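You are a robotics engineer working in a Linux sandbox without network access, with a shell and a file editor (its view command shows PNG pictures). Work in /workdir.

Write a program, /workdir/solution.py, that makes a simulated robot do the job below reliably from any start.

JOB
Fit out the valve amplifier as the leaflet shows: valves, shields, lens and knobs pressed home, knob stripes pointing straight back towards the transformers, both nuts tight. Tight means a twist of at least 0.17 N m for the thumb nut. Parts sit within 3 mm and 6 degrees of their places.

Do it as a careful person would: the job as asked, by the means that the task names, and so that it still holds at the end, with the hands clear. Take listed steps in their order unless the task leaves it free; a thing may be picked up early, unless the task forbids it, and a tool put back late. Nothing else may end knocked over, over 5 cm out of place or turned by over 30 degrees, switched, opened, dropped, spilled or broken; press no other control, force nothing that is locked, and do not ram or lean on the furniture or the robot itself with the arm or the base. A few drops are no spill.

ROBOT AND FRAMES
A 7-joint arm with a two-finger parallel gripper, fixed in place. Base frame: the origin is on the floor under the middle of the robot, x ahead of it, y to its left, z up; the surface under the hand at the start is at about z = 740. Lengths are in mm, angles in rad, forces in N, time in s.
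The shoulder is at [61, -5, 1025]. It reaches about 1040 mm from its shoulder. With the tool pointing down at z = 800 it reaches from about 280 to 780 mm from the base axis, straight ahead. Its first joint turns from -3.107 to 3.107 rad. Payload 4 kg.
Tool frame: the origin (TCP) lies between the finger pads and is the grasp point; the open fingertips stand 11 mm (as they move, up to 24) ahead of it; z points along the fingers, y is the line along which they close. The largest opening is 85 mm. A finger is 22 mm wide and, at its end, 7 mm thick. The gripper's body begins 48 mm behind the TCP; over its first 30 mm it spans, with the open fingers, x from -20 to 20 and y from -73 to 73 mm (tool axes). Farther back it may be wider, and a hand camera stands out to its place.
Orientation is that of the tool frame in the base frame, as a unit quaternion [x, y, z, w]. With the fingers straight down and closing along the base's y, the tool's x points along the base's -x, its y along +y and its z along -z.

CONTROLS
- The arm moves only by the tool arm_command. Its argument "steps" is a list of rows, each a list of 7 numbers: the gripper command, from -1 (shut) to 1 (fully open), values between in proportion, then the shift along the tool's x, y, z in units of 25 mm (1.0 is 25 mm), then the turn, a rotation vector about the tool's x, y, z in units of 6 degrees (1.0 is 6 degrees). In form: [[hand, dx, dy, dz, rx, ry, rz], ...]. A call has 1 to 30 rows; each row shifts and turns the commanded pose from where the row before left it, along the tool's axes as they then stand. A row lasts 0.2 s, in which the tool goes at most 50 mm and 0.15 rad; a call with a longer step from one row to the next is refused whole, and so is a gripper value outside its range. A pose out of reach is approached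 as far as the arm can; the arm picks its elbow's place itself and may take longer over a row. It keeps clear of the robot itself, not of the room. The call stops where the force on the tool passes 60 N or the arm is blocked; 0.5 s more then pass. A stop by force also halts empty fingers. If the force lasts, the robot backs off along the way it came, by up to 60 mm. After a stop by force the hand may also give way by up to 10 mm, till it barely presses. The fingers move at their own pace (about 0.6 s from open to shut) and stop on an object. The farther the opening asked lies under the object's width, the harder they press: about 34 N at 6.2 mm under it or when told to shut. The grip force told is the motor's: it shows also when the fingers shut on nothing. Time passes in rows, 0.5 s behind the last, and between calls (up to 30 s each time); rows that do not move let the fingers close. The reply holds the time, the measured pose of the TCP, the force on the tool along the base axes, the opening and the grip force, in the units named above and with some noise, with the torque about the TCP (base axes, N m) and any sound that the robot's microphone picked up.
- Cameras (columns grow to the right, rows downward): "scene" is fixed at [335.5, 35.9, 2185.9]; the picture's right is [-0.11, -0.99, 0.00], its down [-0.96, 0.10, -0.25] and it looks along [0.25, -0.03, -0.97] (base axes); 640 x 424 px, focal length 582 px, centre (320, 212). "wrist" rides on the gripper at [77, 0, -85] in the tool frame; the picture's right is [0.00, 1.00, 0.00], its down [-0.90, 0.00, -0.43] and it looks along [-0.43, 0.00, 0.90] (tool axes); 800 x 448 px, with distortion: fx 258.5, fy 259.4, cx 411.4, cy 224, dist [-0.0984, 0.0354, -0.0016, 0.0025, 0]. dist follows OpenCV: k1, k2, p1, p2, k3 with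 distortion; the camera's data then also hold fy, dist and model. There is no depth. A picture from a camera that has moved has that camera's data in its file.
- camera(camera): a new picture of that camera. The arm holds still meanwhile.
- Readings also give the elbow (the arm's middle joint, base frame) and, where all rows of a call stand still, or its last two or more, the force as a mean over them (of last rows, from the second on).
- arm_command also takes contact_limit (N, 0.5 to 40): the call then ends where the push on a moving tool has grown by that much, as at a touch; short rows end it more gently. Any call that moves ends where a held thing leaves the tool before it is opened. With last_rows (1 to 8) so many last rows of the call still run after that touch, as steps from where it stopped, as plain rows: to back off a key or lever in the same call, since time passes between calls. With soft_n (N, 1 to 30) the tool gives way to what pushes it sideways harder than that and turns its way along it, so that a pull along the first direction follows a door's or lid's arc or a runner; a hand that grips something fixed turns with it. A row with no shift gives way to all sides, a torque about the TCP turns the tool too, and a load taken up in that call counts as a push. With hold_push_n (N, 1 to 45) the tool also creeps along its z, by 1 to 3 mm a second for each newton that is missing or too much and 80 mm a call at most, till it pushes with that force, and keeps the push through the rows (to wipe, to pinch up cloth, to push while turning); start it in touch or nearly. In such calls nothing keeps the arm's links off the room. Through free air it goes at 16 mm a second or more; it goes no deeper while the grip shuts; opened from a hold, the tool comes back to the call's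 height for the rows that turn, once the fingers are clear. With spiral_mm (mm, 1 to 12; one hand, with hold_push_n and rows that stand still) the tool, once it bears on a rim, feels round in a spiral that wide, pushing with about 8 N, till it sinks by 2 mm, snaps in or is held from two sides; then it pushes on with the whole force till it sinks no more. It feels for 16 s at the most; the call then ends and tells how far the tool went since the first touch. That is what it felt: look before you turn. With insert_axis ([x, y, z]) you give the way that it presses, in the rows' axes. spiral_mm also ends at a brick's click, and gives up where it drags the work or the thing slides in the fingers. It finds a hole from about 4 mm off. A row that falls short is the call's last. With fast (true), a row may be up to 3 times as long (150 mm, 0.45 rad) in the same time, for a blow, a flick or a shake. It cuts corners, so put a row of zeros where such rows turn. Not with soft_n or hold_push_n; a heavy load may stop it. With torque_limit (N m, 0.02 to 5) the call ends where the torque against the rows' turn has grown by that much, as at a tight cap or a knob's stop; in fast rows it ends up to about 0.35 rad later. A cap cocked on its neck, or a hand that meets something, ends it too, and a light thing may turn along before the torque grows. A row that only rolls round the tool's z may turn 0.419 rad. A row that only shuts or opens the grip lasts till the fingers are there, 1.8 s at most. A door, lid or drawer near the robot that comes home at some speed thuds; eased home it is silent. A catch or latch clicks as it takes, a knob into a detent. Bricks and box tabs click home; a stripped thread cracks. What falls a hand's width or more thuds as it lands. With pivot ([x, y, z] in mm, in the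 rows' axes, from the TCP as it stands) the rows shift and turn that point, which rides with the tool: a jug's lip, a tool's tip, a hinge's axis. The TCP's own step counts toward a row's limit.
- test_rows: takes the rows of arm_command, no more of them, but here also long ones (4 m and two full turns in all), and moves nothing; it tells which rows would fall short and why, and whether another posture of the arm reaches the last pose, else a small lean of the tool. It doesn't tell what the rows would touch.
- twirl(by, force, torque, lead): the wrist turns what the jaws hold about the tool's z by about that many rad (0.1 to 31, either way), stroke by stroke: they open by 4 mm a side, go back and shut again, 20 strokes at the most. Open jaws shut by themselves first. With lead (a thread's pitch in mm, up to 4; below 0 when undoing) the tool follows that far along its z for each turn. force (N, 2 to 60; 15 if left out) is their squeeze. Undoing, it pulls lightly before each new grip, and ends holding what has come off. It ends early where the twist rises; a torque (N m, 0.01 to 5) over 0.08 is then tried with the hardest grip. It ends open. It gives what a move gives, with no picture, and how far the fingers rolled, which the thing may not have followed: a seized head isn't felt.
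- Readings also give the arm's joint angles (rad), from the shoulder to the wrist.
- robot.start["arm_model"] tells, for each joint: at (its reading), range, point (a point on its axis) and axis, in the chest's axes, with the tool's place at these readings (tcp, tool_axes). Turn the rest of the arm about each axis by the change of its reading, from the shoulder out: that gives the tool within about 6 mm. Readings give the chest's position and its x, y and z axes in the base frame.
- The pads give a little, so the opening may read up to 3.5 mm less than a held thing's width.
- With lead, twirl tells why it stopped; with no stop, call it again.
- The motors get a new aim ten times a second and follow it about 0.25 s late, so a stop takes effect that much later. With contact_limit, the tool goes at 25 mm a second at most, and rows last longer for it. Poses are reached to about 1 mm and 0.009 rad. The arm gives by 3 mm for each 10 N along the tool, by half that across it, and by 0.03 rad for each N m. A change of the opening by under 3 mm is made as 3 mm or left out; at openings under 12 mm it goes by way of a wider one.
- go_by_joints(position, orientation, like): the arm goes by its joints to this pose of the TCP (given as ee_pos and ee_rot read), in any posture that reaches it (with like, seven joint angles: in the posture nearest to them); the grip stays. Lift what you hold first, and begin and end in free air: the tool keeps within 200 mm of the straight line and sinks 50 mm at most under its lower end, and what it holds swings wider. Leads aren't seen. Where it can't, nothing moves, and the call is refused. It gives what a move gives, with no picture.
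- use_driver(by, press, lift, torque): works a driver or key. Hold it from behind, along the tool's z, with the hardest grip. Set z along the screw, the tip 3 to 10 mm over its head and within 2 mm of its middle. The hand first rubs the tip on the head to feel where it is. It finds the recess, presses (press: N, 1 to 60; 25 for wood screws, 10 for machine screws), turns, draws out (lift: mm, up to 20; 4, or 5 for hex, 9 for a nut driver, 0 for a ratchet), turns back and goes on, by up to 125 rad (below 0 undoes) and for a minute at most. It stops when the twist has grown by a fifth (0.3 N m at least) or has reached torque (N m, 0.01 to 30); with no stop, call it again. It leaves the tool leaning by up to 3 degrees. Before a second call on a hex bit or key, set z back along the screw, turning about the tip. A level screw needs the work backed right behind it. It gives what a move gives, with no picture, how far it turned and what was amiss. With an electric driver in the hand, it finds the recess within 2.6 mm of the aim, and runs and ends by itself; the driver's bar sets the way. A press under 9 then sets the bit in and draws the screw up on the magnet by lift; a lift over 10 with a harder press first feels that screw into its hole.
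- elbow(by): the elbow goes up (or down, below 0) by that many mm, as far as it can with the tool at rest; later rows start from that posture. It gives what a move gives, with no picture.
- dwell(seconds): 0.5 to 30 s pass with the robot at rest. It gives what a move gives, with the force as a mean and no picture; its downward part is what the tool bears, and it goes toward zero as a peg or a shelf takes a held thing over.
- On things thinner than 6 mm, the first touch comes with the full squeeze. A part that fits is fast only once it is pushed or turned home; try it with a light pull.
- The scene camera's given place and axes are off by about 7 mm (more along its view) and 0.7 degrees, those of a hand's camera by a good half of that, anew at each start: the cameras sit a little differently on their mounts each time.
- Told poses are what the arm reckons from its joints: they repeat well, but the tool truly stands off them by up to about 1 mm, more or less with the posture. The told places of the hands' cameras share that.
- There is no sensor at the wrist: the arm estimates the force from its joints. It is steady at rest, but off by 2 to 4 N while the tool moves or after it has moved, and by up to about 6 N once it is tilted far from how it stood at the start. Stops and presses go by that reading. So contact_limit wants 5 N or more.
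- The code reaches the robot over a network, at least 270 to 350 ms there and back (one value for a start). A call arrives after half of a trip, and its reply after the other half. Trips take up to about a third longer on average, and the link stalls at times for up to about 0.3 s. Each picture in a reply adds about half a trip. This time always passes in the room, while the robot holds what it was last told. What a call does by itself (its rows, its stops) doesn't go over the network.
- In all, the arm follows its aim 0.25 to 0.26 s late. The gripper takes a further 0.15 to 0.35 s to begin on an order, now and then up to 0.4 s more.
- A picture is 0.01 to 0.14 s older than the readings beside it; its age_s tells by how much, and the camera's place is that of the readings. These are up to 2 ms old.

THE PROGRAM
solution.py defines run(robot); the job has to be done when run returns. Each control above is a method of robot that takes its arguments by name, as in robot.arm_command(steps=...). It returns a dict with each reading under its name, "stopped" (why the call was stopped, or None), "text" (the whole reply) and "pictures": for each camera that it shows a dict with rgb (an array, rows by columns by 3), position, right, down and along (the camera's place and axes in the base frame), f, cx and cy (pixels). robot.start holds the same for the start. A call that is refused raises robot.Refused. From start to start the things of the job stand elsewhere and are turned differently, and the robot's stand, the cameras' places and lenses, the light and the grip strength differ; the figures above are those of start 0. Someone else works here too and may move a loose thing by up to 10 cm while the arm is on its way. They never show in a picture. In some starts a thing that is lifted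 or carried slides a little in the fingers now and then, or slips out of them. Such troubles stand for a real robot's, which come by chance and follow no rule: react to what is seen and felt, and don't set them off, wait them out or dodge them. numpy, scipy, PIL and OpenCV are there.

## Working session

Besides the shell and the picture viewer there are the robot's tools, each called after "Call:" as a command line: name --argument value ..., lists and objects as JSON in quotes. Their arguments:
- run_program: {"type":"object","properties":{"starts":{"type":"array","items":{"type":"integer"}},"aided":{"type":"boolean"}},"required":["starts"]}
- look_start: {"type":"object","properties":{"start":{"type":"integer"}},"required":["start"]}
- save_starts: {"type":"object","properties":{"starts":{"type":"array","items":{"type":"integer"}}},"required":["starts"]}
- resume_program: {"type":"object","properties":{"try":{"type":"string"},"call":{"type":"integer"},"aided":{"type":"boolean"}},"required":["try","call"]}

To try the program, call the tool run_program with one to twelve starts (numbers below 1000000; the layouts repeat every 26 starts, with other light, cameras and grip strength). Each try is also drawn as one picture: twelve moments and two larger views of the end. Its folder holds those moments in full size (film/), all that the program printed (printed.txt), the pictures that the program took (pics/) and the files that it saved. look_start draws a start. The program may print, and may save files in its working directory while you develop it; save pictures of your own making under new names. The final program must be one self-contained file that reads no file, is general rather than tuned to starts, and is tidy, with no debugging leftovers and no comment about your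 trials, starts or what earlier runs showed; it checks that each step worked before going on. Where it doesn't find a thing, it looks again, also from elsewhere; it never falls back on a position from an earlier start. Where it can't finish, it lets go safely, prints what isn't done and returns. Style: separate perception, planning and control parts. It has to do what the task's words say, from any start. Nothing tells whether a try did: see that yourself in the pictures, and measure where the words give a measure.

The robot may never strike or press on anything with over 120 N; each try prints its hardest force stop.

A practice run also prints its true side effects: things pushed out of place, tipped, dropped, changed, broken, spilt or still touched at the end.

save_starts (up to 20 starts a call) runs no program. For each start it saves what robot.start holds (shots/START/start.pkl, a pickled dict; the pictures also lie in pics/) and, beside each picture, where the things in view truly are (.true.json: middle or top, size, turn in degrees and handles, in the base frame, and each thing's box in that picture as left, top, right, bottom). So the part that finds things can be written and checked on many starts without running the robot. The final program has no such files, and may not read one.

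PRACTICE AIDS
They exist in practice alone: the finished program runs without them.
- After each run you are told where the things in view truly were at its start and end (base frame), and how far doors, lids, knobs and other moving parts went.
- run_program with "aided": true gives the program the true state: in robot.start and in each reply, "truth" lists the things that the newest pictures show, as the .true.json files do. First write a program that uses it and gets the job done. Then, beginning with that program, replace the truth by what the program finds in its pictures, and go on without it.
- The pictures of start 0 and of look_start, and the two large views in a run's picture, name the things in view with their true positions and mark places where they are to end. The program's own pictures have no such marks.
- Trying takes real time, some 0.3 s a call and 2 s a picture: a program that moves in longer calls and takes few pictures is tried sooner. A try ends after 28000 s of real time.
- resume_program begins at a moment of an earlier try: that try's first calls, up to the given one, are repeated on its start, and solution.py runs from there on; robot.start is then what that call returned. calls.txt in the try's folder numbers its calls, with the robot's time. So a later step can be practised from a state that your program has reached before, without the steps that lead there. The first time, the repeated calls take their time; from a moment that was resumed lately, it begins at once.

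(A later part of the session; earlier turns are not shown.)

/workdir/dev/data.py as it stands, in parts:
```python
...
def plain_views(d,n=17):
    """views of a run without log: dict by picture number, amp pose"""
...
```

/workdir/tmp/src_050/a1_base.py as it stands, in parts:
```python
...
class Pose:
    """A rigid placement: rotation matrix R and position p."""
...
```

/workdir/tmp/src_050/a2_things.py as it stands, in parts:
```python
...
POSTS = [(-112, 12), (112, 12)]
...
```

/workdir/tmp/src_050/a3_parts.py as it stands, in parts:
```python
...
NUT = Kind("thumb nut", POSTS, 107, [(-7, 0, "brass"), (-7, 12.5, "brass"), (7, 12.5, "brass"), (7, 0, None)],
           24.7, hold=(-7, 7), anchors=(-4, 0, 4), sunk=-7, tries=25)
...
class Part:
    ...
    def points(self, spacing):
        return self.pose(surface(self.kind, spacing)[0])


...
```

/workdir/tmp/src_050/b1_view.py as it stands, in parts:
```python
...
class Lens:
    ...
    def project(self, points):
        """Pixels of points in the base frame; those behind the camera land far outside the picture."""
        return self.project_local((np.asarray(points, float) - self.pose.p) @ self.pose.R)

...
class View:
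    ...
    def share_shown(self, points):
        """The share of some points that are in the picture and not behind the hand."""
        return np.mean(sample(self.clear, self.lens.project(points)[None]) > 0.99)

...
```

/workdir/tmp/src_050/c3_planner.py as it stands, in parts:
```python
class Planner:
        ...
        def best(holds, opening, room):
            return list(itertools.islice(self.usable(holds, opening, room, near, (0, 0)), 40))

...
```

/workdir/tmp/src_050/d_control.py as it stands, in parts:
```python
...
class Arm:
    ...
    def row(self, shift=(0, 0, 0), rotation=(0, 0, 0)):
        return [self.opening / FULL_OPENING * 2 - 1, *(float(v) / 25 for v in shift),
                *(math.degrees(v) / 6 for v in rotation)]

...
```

Call:
run_program --starts '[1008,1009,1010,1011,1012,1013,1014,1015]'

```text
start 1008: the program ran to its end; ended at 1893 s after 758 calls; force stops 0; side effects: none; picture: runs/050_start1008/film.png
truly, at the start (base frame, mm): valve amplifier middle [625.0, -10.0, 821.0], turned -90.0 degrees; valve guard middle [764.0, -344.0, 757.0], turned -82.0 degrees; small valve middle [743.0, 260.0, 750.0], turned -175.0 degrees; small valve middle [356.0, 292.0, 750.0], turned -11.0 degrees; small valve middle [650.0, 335.0, 750.0], turned -124.0 degrees; output valve middle [675.0, 230.0, 755.0], turned 167.0 degrees; output valve middle [416.0, 80.0, 755.0], turned -67.0 degrees; rectifier valve middle [369.0, 215.0, 758.0], turned 26.0 degrees; valve shield middle [740.0, 416.0, 754.0], turned -78.0 degrees; valve shield middle [840.0, 367.0, 754.0], turned -51.0 degrees; valve shield middle [629.0, 446.0, 754.0], turned -149.0 degrees; amplifier knob middle [472.0, -184.0, 748.0], turned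 97.0 degrees; amplifier knob middle [430.0, -267.0, 748.0], turned 120.0 degrees; amplifier knob middle [503.0, -291.0, 748.0], turned -89.0 degrees; amplifier knob middle [671.0, -471.0, 748.0], turned 154.0 degrees; lamp lens middle [648.0, -304.0, 748.0], turned -89.0 degrees
truly, at the end (base frame, mm): valve amplifier middle [625.0, -10.0, 821.0], turned -90.0 degrees; valve guard middle [637.0, -11.0, 889.0], turned -90.0 degrees; small valve middle [583.0, 5.0, 813.0], turned 87.0 degrees; small valve middle [583.0, 65.0, 813.0], turned 36.0 degrees; small valve middle [583.0, -55.0, 813.0], turned 151.0 degrees; output valve middle [637.0, -10.0, 829.0], turned 121.0 degrees; output valve middle [637.0, 52.0, 829.0], turned 123.0 degrees; rectifier valve middle [637.0, -71.0, 831.0], turned 52.0 degrees; valve shield middle [583.0, -55.0, 819.0], turned -139.0 degrees; valve shield middle [583.0, 5.0, 819.0], turned -109.0 degrees; valve shield middle [583.0, 65.0, 819.0], turned 132.0 degrees; amplifier knob middle [540.0, 98.0, 803.0], turned -89.0 degrees; amplifier knob middle [540.0, -88.0, 803.0], turned -90.0 degrees; amplifier knob middle [540.0, 36.0, 803.0], turned -88.0 degrees; amplifier knob middle [540.0, -26.0, 803.0], turned -88.0 degrees; lamp lens middle [540.0, -134.0, 802.0], turned -74.0 degrees
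All parts are fitted and both nuts are tight.

start 1009: the program ran to its end; ended at 2048 s after 787 calls; force stops 0; side effects: none; picture: runs/050_start1009/film.png
truly, at the start (base frame, mm): valve amplifier middle [725.0, -10.0, 821.0], turned -90.0 degrees; valve guard middle [783.0, -322.0, 757.0], turned -88.0 degrees; small valve middle [568.0, 276.0, 750.0], turned 116.0 degrees; small valve middle [663.0, 440.0, 750.0], turned -9.0 degrees; small valve middle [562.0, 107.0, 750.0], turned 43.0 degrees; output valve middle [574.0, 408.0, 755.0], turned 109.0 degrees; output valve middle [490.0, -16.0, 755.0], turned -89.0 degrees; rectifier valve middle [762.0, 333.0, 758.0], turned 137.0 degrees; valve shield middle [534.0, 189.0, 754.0], turned -153.0 degrees; valve shield middle [974.0, 239.0, 754.0], turned -26.0 degrees; valve shield middle [910.0, 344.0, 754.0], turned -147.0 degrees; amplifier knob middle [531.0, -159.0, 748.0], turned 97.0 degrees; amplifier knob middle [520.0, -221.0, 748.0], turned -104.0 degrees; amplifier knob middle [690.0, -203.0, 748.0], turned -69.0 degrees; amplifier knob middle [557.0, -271.0, 748.0], turned -25.0 degrees; lamp lens middle [561.0, -367.0, 748.0], turned 173.0 degrees
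truly, at the end (base frame, mm): valve amplifier middle [725.0, -10.0, 821.0], turned -90.0 degrees; valve guard middle [738.0, -10.0, 889.0], turned -90.0 degrees; small valve middle [683.0, -55.0, 813.0], turned 47.0 degrees; small valve middle [683.0, 5.0, 813.0], turned 114.0 degrees; small valve middle [683.0, 65.0, 813.0], turned 57.0 degrees; output valve middle [737.0, -10.0, 829.0], turned 107.0 degrees; output valve middle [737.0, 52.0, 829.0], turned 138.0 degrees; rectifier valve middle [737.0, -72.0, 831.0], turned 88.0 degrees; valve shield middle [683.0, 65.0, 819.0], turned 131.0 degrees; valve shield middle [683.0, 5.0, 819.0], turned 76.0 degrees; valve shield middle [683.0, -55.0, 819.0], turned -131.0 degrees; amplifier knob middle [640.0, 98.0, 803.0], turned -89.0 degrees; amplifier knob middle [640.0, -88.0, 803.0], turned -91.0 degrees; amplifier knob middle [640.0, -26.0, 803.0], turned -91.0 degrees; amplifier knob middle [640.0, 36.0, 803.0], turned -88.0 degrees; lamp lens middle [640.0, -134.0, 802.0], turned -172.0 degrees
All parts are fitted and both nuts are tight.

start 1010: the program ran to its end; ended at 2005 s after 781 calls; force stops 0; side effects: none; picture: runs/050_start1010/film.png
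truly, at the start (base frame, mm): valve amplifier middle [675.0, -60.0, 821.0], turned -90.0 degrees; valve guard middle [761.0, -416.0, 757.0], turned -82.0 degrees; small valve middle [532.0, 126.0, 750.0], turned -6.0 degrees; small valve middle [494.0, -88.0, 750.0], turned 159.0 degrees; small valve middle [752.0, 177.0, 750.0], turned 46.0 degrees; output valve middle [524.0, 15.0, 755.0], turned -42.0 degrees; output valve middle [849.0, 392.0, 755.0], turned -150.0 degrees; rectifier valve middle [640.0, 404.0, 758.0], turned -43.0 degrees; valve shield middle [440.0, 135.0, 754.0], turned -35.0 degrees; valve shield middle [732.0, 330.0, 754.0], turned 133.0 degrees; valve shield middle [463.0, 388.0, 754.0], turned 170.0 degrees; amplifier knob middle [461.0, -212.0, 748.0], turned -75.0 degrees; amplifier knob middle [669.0, -379.0, 748.0], turned -136.0 degrees; amplifier knob middle [555.0, -399.0, 748.0], turned -66.0 degrees; amplifier knob middle [536.0, -354.0, 748.0], turned 91.0 degrees; lamp lens middle [626.0, -369.0, 748.0], turned -35.0 degrees
truly, at the end (base frame, mm): valve amplifier middle [675.0, -60.0, 821.0], turned -90.0 degrees; valve guard middle [687.0, -61.0, 889.0], turned -90.0 degrees; small valve middle [633.0, -45.0, 813.0], turned 69.0 degrees; small valve middle [633.0, -105.0, 813.0], turned 117.0 degrees; small valve middle [633.0, 15.0, 813.0], turned 34.0 degrees; output valve middle [688.0, -60.0, 829.0], turned 92.0 degrees; output valve middle [687.0, 3.0, 829.0], turned 168.0 degrees; rectifier valve middle [687.0, -121.0, 831.0], turned 90.0 degrees; valve shield middle [633.0, -105.0, 819.0], turned -137.0 degrees; valve shield middle [633.0, 15.0, 819.0], turned 118.0 degrees; valve shield middle [633.0, -45.0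, 819.0], turned 151.0 degrees; amplifier knob middle [590.0, -138.0, 803.0], turned -90.0 degrees; amplifier knob middle [590.0, -14.0, 803.0], turned -90.0 degrees; amplifier knob middle [590.0, 48.0, 803.0], turned -91.0 degrees; amplifier knob middle [590.0, -76.0, 803.0], turned -92.0 degrees; lamp lens middle [590.0, -184.0, 802.0], turned -20.0 degrees
All parts are fitted and both nuts are tight.

start 1011: the program ran to its end; ended at 1844 s after 688 calls; force stops 0; side effects: none; picture: runs/050_start1011/film.png
truly, at the start (base frame, mm): valve amplifier middle [704.0, 5.0, 821.0], turned 6.0 degrees; valve guard middle [777.0, -268.0, 757.0], turned -113.0 degrees; small valve middle [740.0, 247.0, 772.0], turned 132.0 degrees; small valve middle [875.0, 224.0, 750.0], turned 49.0 degrees; small valve middle [637.0, 232.0, 750.0], turned 164.0 degrees; output valve middle [766.0, 451.0, 755.0], turned 91.0 degrees; output valve middle [796.0, 225.0, 755.0], turned -164.0 degrees; rectifier valve middle [592.0, 450.0, 758.0], turned 140.0 degrees; valve shield middle [533.0, 316.0, 754.0], turned 177.0 degrees; valve shield middle [882.0, 288.0, 754.0], turned -31.0 degrees; valve shield middle [836.0, 353.0, 754.0], turned 5.0 degrees; amplifier knob middle [670.0, -231.0, 748.0], turned -85.0 degrees; amplifier knob middle [674.0, -182.0, 748.0], turned -132.0 degrees; amplifier knob middle [553.0, -292.0, 748.0], turned -52.0 degrees; amplifier knob middle [669.0, -495.0, 748.0], turned -56.0 degrees; lamp lens middle [639.0, -398.0, 748.0], turned -86.0 degrees
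truly, at the end (base frame, mm): valve amplifier middle [704.0, 5.0, 821.0], turned 6.0 degrees; valve guard middle [703.0, 17.0, 889.0], turned 7.0 degrees; output valve middle [703.0, 18.0, 829.0], turned 173.0 degrees; rectifier valve middle [765.0, 24.0, 831.0], turned -103.0 degrees; valve shield middle [753.0, -32.0, 819.0], turned -117.0 degrees; valve shield middle [634.0, -45.0, 819.0], turned -113.0 degrees; valve shield middle [694.0, -38.0, 819.0], turned -114.0 degrees; amplifier knob middle [668.0, -84.0, 803.0], turned 6.0 degrees; amplifier knob middle [729.0, -77.0, 803.0], turned 6.0 degrees; amplifier knob middle [791.0, -71.0, 803.0], turned 6.0 degrees; amplifier knob middle [606.0, -91.0, 803.0], turned 6.0 degrees; lamp lens middle [837.0, -66.0, 802.0], turned -64.0 degrees; thumb nut middle [591.0, 5.0, 899.0], turned -86.0 degrees; thumb nut middle [814.0, 29.0, 899.0], turned -82.0 degrees; leaflet middle [1026.0, -15.0, 983.0], turned -89.0 degrees; guard rest middle [777.0, -268.0, 747.0], turned -113.0 degrees
All parts are fitted and both nuts are tight.

start 1012: the program ran to its end; ended at 1917 s after 719 calls; force stops 0; side effects: none; picture: runs/050_start1012/film.png
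truly, at the start (base frame, mm): valve amplifier middle [625.0, -260.0, 821.0], turned -90.0 degrees; valve guard middle [708.0, -596.0, 757.0], turned -97.0 degrees; small valve middle [752.0, -44.0, 750.0], turned 131.0 degrees; small valve middle [608.0, -61.0, 750.0], turned -106.0 degrees; small valve middle [497.0, 63.0, 750.0], turned -49.0 degrees; output valve middle [743.0, 24.0, 755.0], turned -103.0 degrees; output valve middle [463.0, 110.0, 755.0], turned -108.0 degrees; rectifier valve middle [409.0, -189.0, 758.0], turned -22.0 degrees; valve shield middle [719.0, 167.0, 754.0], turned -165.0 degrees; valve shield middle [448.0, 67.0, 754.0], turned 81.0 degrees; valve shield middle [436.0, -15.0, 754.0], turned 146.0 degrees; amplifier knob middle [524.0, -454.0, 748.0], turned -22.0 degrees; amplifier knob middle [441.0, -509.0, 748.0], turned -141.0 degrees; amplifier knob middle [637.0, -675.0, 748.0], turned -141.0 degrees; amplifier knob middle [513.0, -546.0, 748.0], turned -43.0 degrees; lamp lens middle [481.0, -698.0, 748.0], turned 152.0 degrees
truly, at the end (base frame, mm): valve amplifier middle [625.0, -260.0, 821.0], turned -90.0 degrees; valve guard middle [637.0, -260.0, 889.0], turned -90.0 degrees; small valve middle [583.0, -185.0, 813.0], turned 4.0 degrees; small valve middle [583.0, -245.0, 813.0], turned 72.0 degrees; small valve middle [583.0, -304.0, 813.0], turned 122.0 degrees; output valve middle [637.0, -198.0, 829.0], turned 79.0 degrees; output valve middle [637.0, -259.0, 829.0], turned 78.0 degrees; rectifier valve middle [637.0, -322.0, 831.0], turned 91.0 degrees; valve shield middle [583.0, -185.0, 819.0], turned -32.0 degrees; valve shield middle [583.0, -245.0, 819.0], turned 164.0 degrees; valve shield middle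 [583.0, -305.0, 819.0], turned -155.0 degrees; amplifier knob middle [540.0, -276.0, 803.0], turned -91.0 degrees; amplifier knob middle [540.0, -338.0, 803.0], turned -90.0 degrees; amplifier knob middle [540.0, -152.0, 803.0], turned -89.0 degrees; amplifier knob middle [540.0, -214.0, 803.0], turned -90.0 degrees; lamp lens middle [540.0, -384.0, 802.0], turned -162.0 degrees
All parts are fitted and both nuts are tight.

start 1013: the program ran to its end; ended at 1864 s after 725 calls; force stops 0; side effects: none; picture: runs/050_start1013/film.png
truly, at the start (base frame, mm): valve amplifier middle [526.0, -32.0, 821.0], turned 10.0 degrees; valve guard middle [652.0, -347.0, 757.0], turned -79.0 degrees; small valve middle [683.0, 150.0, 750.0], turned 164.0 degrees; small valve middle [445.0, 277.0, 750.0], turned -58.0 degrees; small valve middle [680.0, 210.0, 750.0], turned 6.0 degrees; output valve middle [590.0, 415.0, 755.0], turned -118.0 degrees; output valve middle [481.0, 236.0, 755.0], turned -109.0 degrees; rectifier valve middle [919.0, 271.0, 758.0], turned -85.0 degrees; valve shield middle [763.0, 176.0, 754.0], turned -180.0 degrees; valve shield middle [773.0, 406.0, 754.0], turned 64.0 degrees; valve shield middle [747.0, 239.0, 754.0], turned 39.0 degrees; amplifier knob middle [556.0, -212.0, 748.0], turned -42.0 degrees; amplifier knob middle [441.0, -221.0, 748.0], turned 80.0 degrees; amplifier knob middle [538.0, -409.0, 748.0], turned 162.0 degrees; amplifier knob middle [578.0, -507.0, 748.0], turned 131.0 degrees; lamp lens middle [643.0, -557.0, 748.0], turned -46.0 degrees
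truly, at the end (base frame, mm): valve amplifier middle [526.0, -32.0, 821.0], turned 10.0 degrees; valve guard middle [523.0, -20.0, 889.0], turned 10.0 degrees; output valve middle [463.0, -31.0, 829.0], turned -167.0 degrees; output valve middle [524.0, -20.0, 829.0], turned 177.0 degrees; rectifier valve middle [586.0, -9.0, 831.0], turned -171.0 degrees; valve shield middle [578.0, -66.0, 819.0], turned -106.0 degrees; valve shield middle [459.0, -86.0, 819.0], turned 147.0 degrees; valve shield middle [518.0, -76.0, 819.0], turned -110.0 degrees; amplifier knob middle [556.0, -113.0, 803.0], turned 10.0 degrees; amplifier knob middle [617.0, -102.0, 803.0], turned 10.0 degrees; amplifier knob middle [495.0, -123.0, 803.0], turned 8.0 degrees; amplifier knob middle [434.0, -134.0, 803.0], turned 11.0 degrees; lamp lens middle [663.0, -95.0, 802.0], turned 23.0 degrees; thumb nut middle [414.0, -39.0, 899.0], turned -134.0 degrees; thumb nut middle [634.0, -1.0, 899.0], turned 102.0 degrees; leaflet middle [923.0, -73.0, 983.0], turned -89.0 degrees
All parts are fitted and both nuts are tight.

start 1014: the program ran to its end; ended at 1920 s after 716 calls; force stops 0; side effects: none; picture: runs/050_start1014/film.png
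truly, at the start (base frame, mm): valve amplifier middle [737.0, -1.0, 821.0], turned -96.0 degrees; valve guard middle [751.0, -320.0, 757.0], turned -96.0 degrees; small valve middle [708.0, 435.0, 750.0], turned -129.0 degrees; small valve middle [538.0, 308.0, 750.0], turned 1.0 degrees; small valve middle [836.0, 214.0, 750.0], turned -26.0 degrees; output valve middle [857.0, 304.0, 755.0], turned 104.0 degrees; output valve middle [515.0, 201.0, 755.0], turned 75.0 degrees; rectifier valve middle [552.0, 123.0, 758.0], turned -41.0 degrees; valve shield middle [767.0, 369.0, 754.0], turned 29.0 degrees; valve shield middle [965.0, 306.0, 754.0], turned 34.0 degrees; valve shield middle [535.0, 13.0, 754.0], turned -174.0 degrees; amplifier knob middle [688.0, -269.0, 748.0], turned -102.0 degrees; amplifier knob middle [594.0, -250.0, 748.0], turned -140.0 degrees; amplifier knob middle [544.0, -243.0, 748.0], turned -112.0 degrees; amplifier knob middle [680.0, -461.0, 748.0], turned 164.0 degrees; lamp lens middle [593.0, -364.0, 748.0], turned -134.0 degrees
truly, at the end (base frame, mm): valve amplifier middle [737.0, -1.0, 821.0], turned -96.0 degrees; valve guard middle [750.0, -1.0, 889.0], turned -96.0 degrees; small valve middle [698.0, 19.0, 813.0], turned 132.0 degrees; small valve middle [703.0, 78.0, 813.0], turned 41.0 degrees; small valve middle [690.0, -41.0, 813.0], turned 118.0 degrees; output valve middle [750.0, -2.0, 829.0], turned 101.0 degrees; output valve middle [757.0, 59.0, 829.0], turned 71.0 degrees; rectifier valve middle [742.0, -63.0, 831.0], turned 87.0 degrees; valve shield middle [697.0, 19.0, 819.0], turned -153.0 degrees; valve shield middle [690.0, -41.0, 819.0], turned -125.0 degrees; valve shield middle [703.0, 78.0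, 819.0], turned 119.0 degrees; amplifier knob middle [651.0, -7.0, 803.0], turned -97.0 degrees; amplifier knob middle [657.0, 54.0, 803.0], turned -97.0 degrees; amplifier knob middle [664.0, 116.0, 803.0], turned -96.0 degrees; amplifier knob middle [644.0, -69.0, 803.0], turned -96.0 degrees; lamp lens middle [639.0, -115.0, 802.0], turned -126.0 degrees
All parts are fitted and both nuts are tight.

start 1015: the program ran to its end; ended at 1848 s after 706 calls; force stops 0; side effects: none; picture: runs/050_start1015/film.png
truly, at the start (base frame, mm): valve amplifier middle [725.0, -60.0, 821.0], turned -90.0 degrees; valve guard middle [815.0, -392.0, 757.0], turned -88.0 degrees; small valve middle [854.0, 192.0, 750.0], turned -43.0 degrees; small valve middle [553.0, 13.0, 750.0], turned 120.0 degrees; small valve middle [579.0, -78.0, 750.0], turned 155.0 degrees; output valve middle [772.0, 175.0, 755.0], turned -17.0 degrees; output valve middle [524.0, 366.0, 755.0], turned -174.0 degrees; rectifier valve middle [522.0, 128.0, 758.0], turned 174.0 degrees; valve shield middle [494.0, 245.0, 754.0], turned 81.0 degrees; valve shield middle [804.0, 348.0, 754.0], turned 145.0 degrees; valve shield middle [619.0, 390.0, 754.0], turned -30.0 degrees; amplifier knob middle [570.0, -279.0, 748.0], turned -70.0 degrees; amplifier knob middle [729.0, -341.0, 748.0], turned 6.0 degrees; amplifier knob middle [674.0, -428.0, 748.0], turned 56.0 degrees; amplifier knob middle [628.0, -352.0, 748.0], turned 15.0 degrees; lamp lens middle [581.0, -391.0, 748.0], turned 55.0 degrees
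truly, at the end (base frame, mm): valve amplifier middle [725.0, -60.0, 821.0], turned -90.0 degrees; valve guard middle [737.0, -60.0, 889.0], turned -90.0 degrees; small valve middle [683.0, -105.0, 813.0], turned 160.0 degrees; output valve middle [737.0, 2.0, 829.0], turned 152.0 degrees; output valve middle [737.0, -60.0, 829.0], turned 106.0 degrees; rectifier valve middle [737.0, -122.0, 831.0], turned 95.0 degrees; valve shield middle [683.0, -105.0, 819.0], turned -139.0 degrees; valve shield middle [683.0, 15.0, 819.0], turned 142.0 degrees; valve shield middle [683.0, -45.0, 819.0], turned 149.0 degrees; amplifier knob middle [640.0, -138.0, 803.0], turned -90.0 degrees; amplifier knob middle [640.0, -14.0, 803.0], turned -91.0 degrees; amplifier knob middle [640.0, 48.0, 803.0], turned -89.0 degrees; amplifier knob middle [640.0, -76.0, 803.0], turned -89.0 degrees; lamp lens middle [640.0, -184.0, 802.0], turned 70.0 degrees; thumb nut middle [737.0, -172.0, 899.0], turned 26.0 degrees; thumb nut middle [737.0, 52.0, 899.0], turned 123.0 degrees
All parts are fitted and both nuts are tight.
```

```bash
cd /workdir; ls runs/050_start1008/film runs/050_start1008; python - <<'E'
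import cv2,glob
for f in sorted(glob.glob('runs/050_start1008/film/*'))[-3:]: print(f,cv2.imread(f).shape)
print(cv2.imread('runs/050_start1008/film.png').shape)
E
tail -5 runs/050_start1008/calls.txt
```

```text
runs/050_start1008:
calls.txt
film
film.png
pics
printed.txt
solution.py

runs/050_start1008/film:
00_0s.png
01_55s.png
02_124s.png
03_188s.png
04_298s.png
05_411s.png
06_638s.png
07_877s.png
08_1082s.png
09_1302s.png
10_1677s.png
11_1893s.png
runs/050_start1008/film/09_1302s.png (400, 640, 3)
runs/050_start1008/film/10_1677s.png (400, 640, 3)
runs/050_start1008/film/11_1893s.png (400, 640, 3)
(1000, 1280, 3)
751 1886.3 s arm_command
752 1887.8 s arm_command
753 1889.2 s arm_command
754 1891.7 s arm_command
755 1892.8 s arm_command
```

View /workdir/runs/050_start1008/film.png

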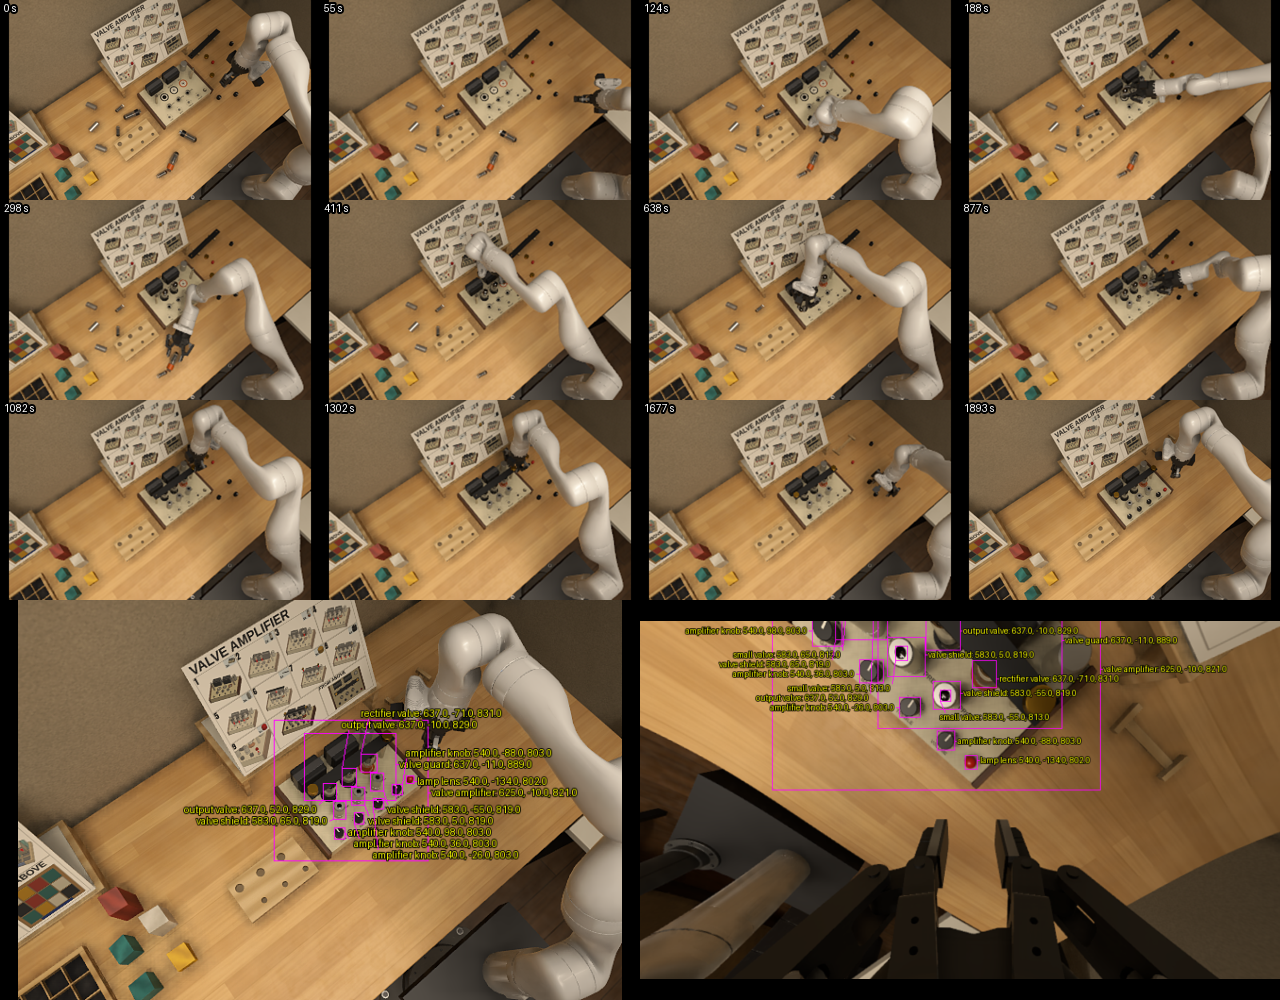

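```bash
cd /workdir && cat > tmp/ends.py <<'E'
import cv2,glob,sys,numpy as np
T=[]
for d in sys.argv[1:]:
    im=cv2.imread(sorted(glob.glob(d+'/film/*'))[-1]); im=cv2.resize(im[60:320,150:500],None,fx=1.4,fy=1.4,interpolation=cv2.INTER_CUBIC)
    im=(255*(im/255)**.75).astype(np.uint8); cv2.putText(im,d[-4:],(5,20),0,.7,(0,255,255),2); T.append(im)
while len(T)%4: T.append(T[0]*0)
cv2.imwrite('tmp/a.png',np.vstack([np.hstack(T[i:i+4]) for i in range(0,len(T),4)]))
E
python tmp/ends.py runs/050_*
```

```text
(no output)
```

View /workdir/tmp/a.png

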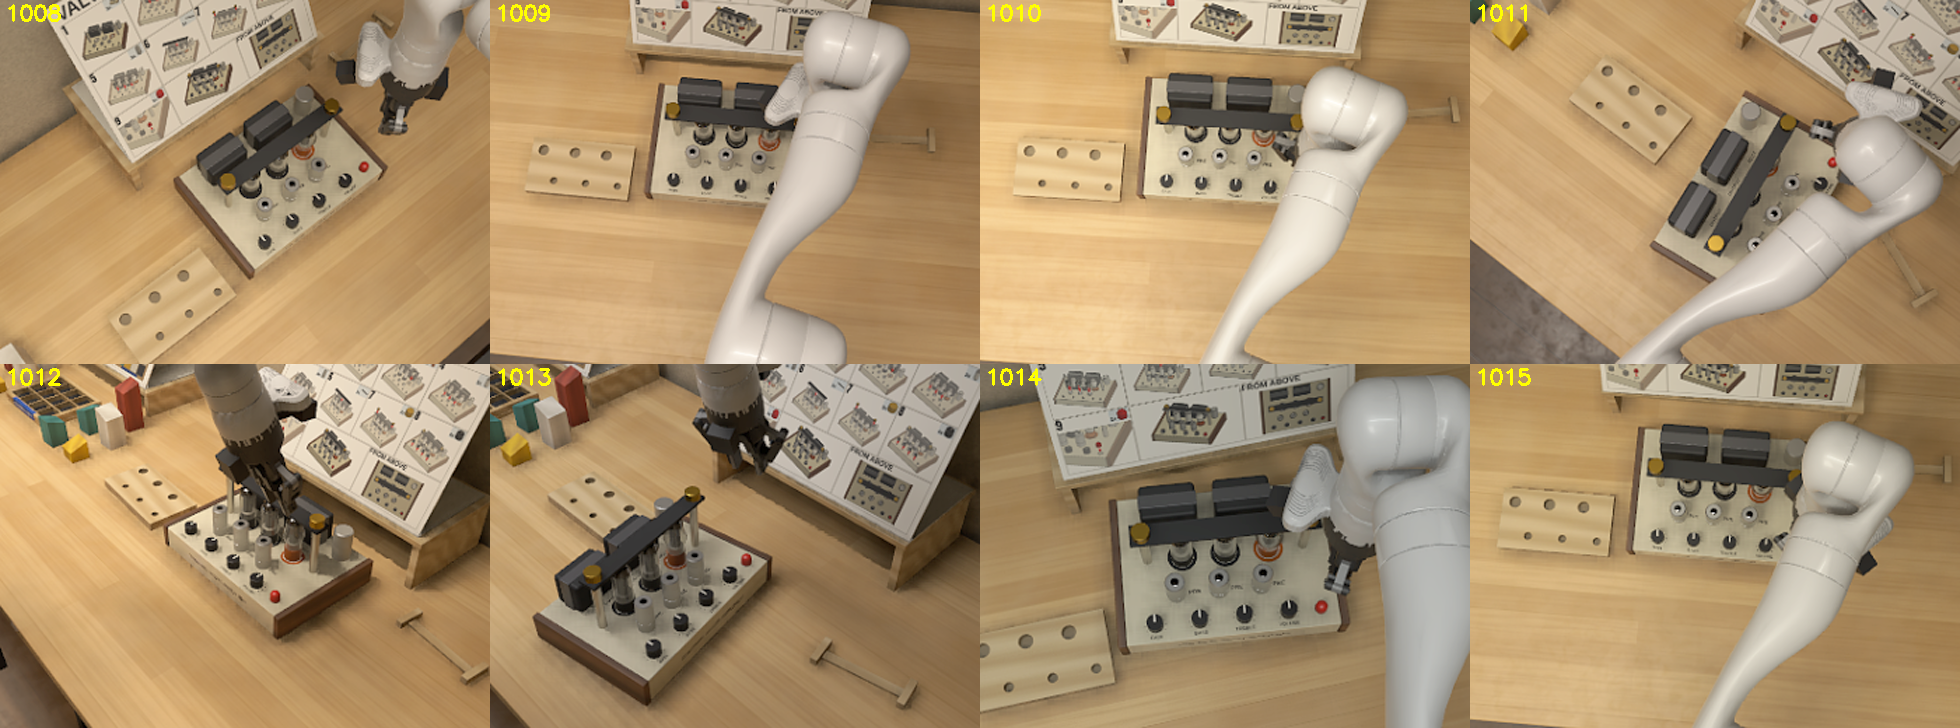

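```bash
cd /workdir && cat > tmp/nuts.py <<'E'
# crops round both nut seats from the latest wrist pictures that show them, with the seated nut's outline drawn
import sys; sys.path.insert(0,'/workdir')
from dev.data import *
rows=[]
for d in sys.argv[1:]:
    V,amp=plain_views(d); row=[]
    for post in POSTS:
        seat=amp@Pose(np.eye(3),[*post,NUT.seat]); best=None
        for n in V.calls[::-1][:30]:
            v=V[n]; px=v.lens.project(seat.p); dist=np.linalg.norm(v.lens.pose.p-seat.p)
            if 40<px[0]<760 and 30<px[1]<420 and v.share_shown(Part(NUT,seat).points(3.))>.9:
                if best is None or dist<best[0]: best=(dist,n)
        if not best: row.append(np.zeros((200,200,3),np.uint8)); continue
        v=V[best[1]]; px=v.lens.project(seat.p); h=30*260/best[0]; s=100/h
        im=cv2.warpAffine(np.ascontiguousarray(v.rgb[...,::-1]),np.array([[s,0,100-s*px[0]],[0,s,100-s*px[1]]]),(200,200),flags=cv2.INTER_CUBIC)
        im=(255*(im/255)**.7).astype(np.uint8)
        hull=cv2.convexHull(((v.lens.project(Part(NUT,seat).points(1.5))-px)*s+100).astype(np.int32)); cv2.polylines(im,[hull],True,(255,0,255),1)
        cv2.putText(im,f'{d[-4:]} {best[1]}',(3,15),0,.5,(0,255,255),1); row.append(im)
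    rows.append(np.vstack(row))
cv2.imwrite('tmp/a.png',np.hstack(rows))
E
export OMP_NUM_THREADS=1; python tmp/nuts.py runs/050_*
```

```text
(no output)
```

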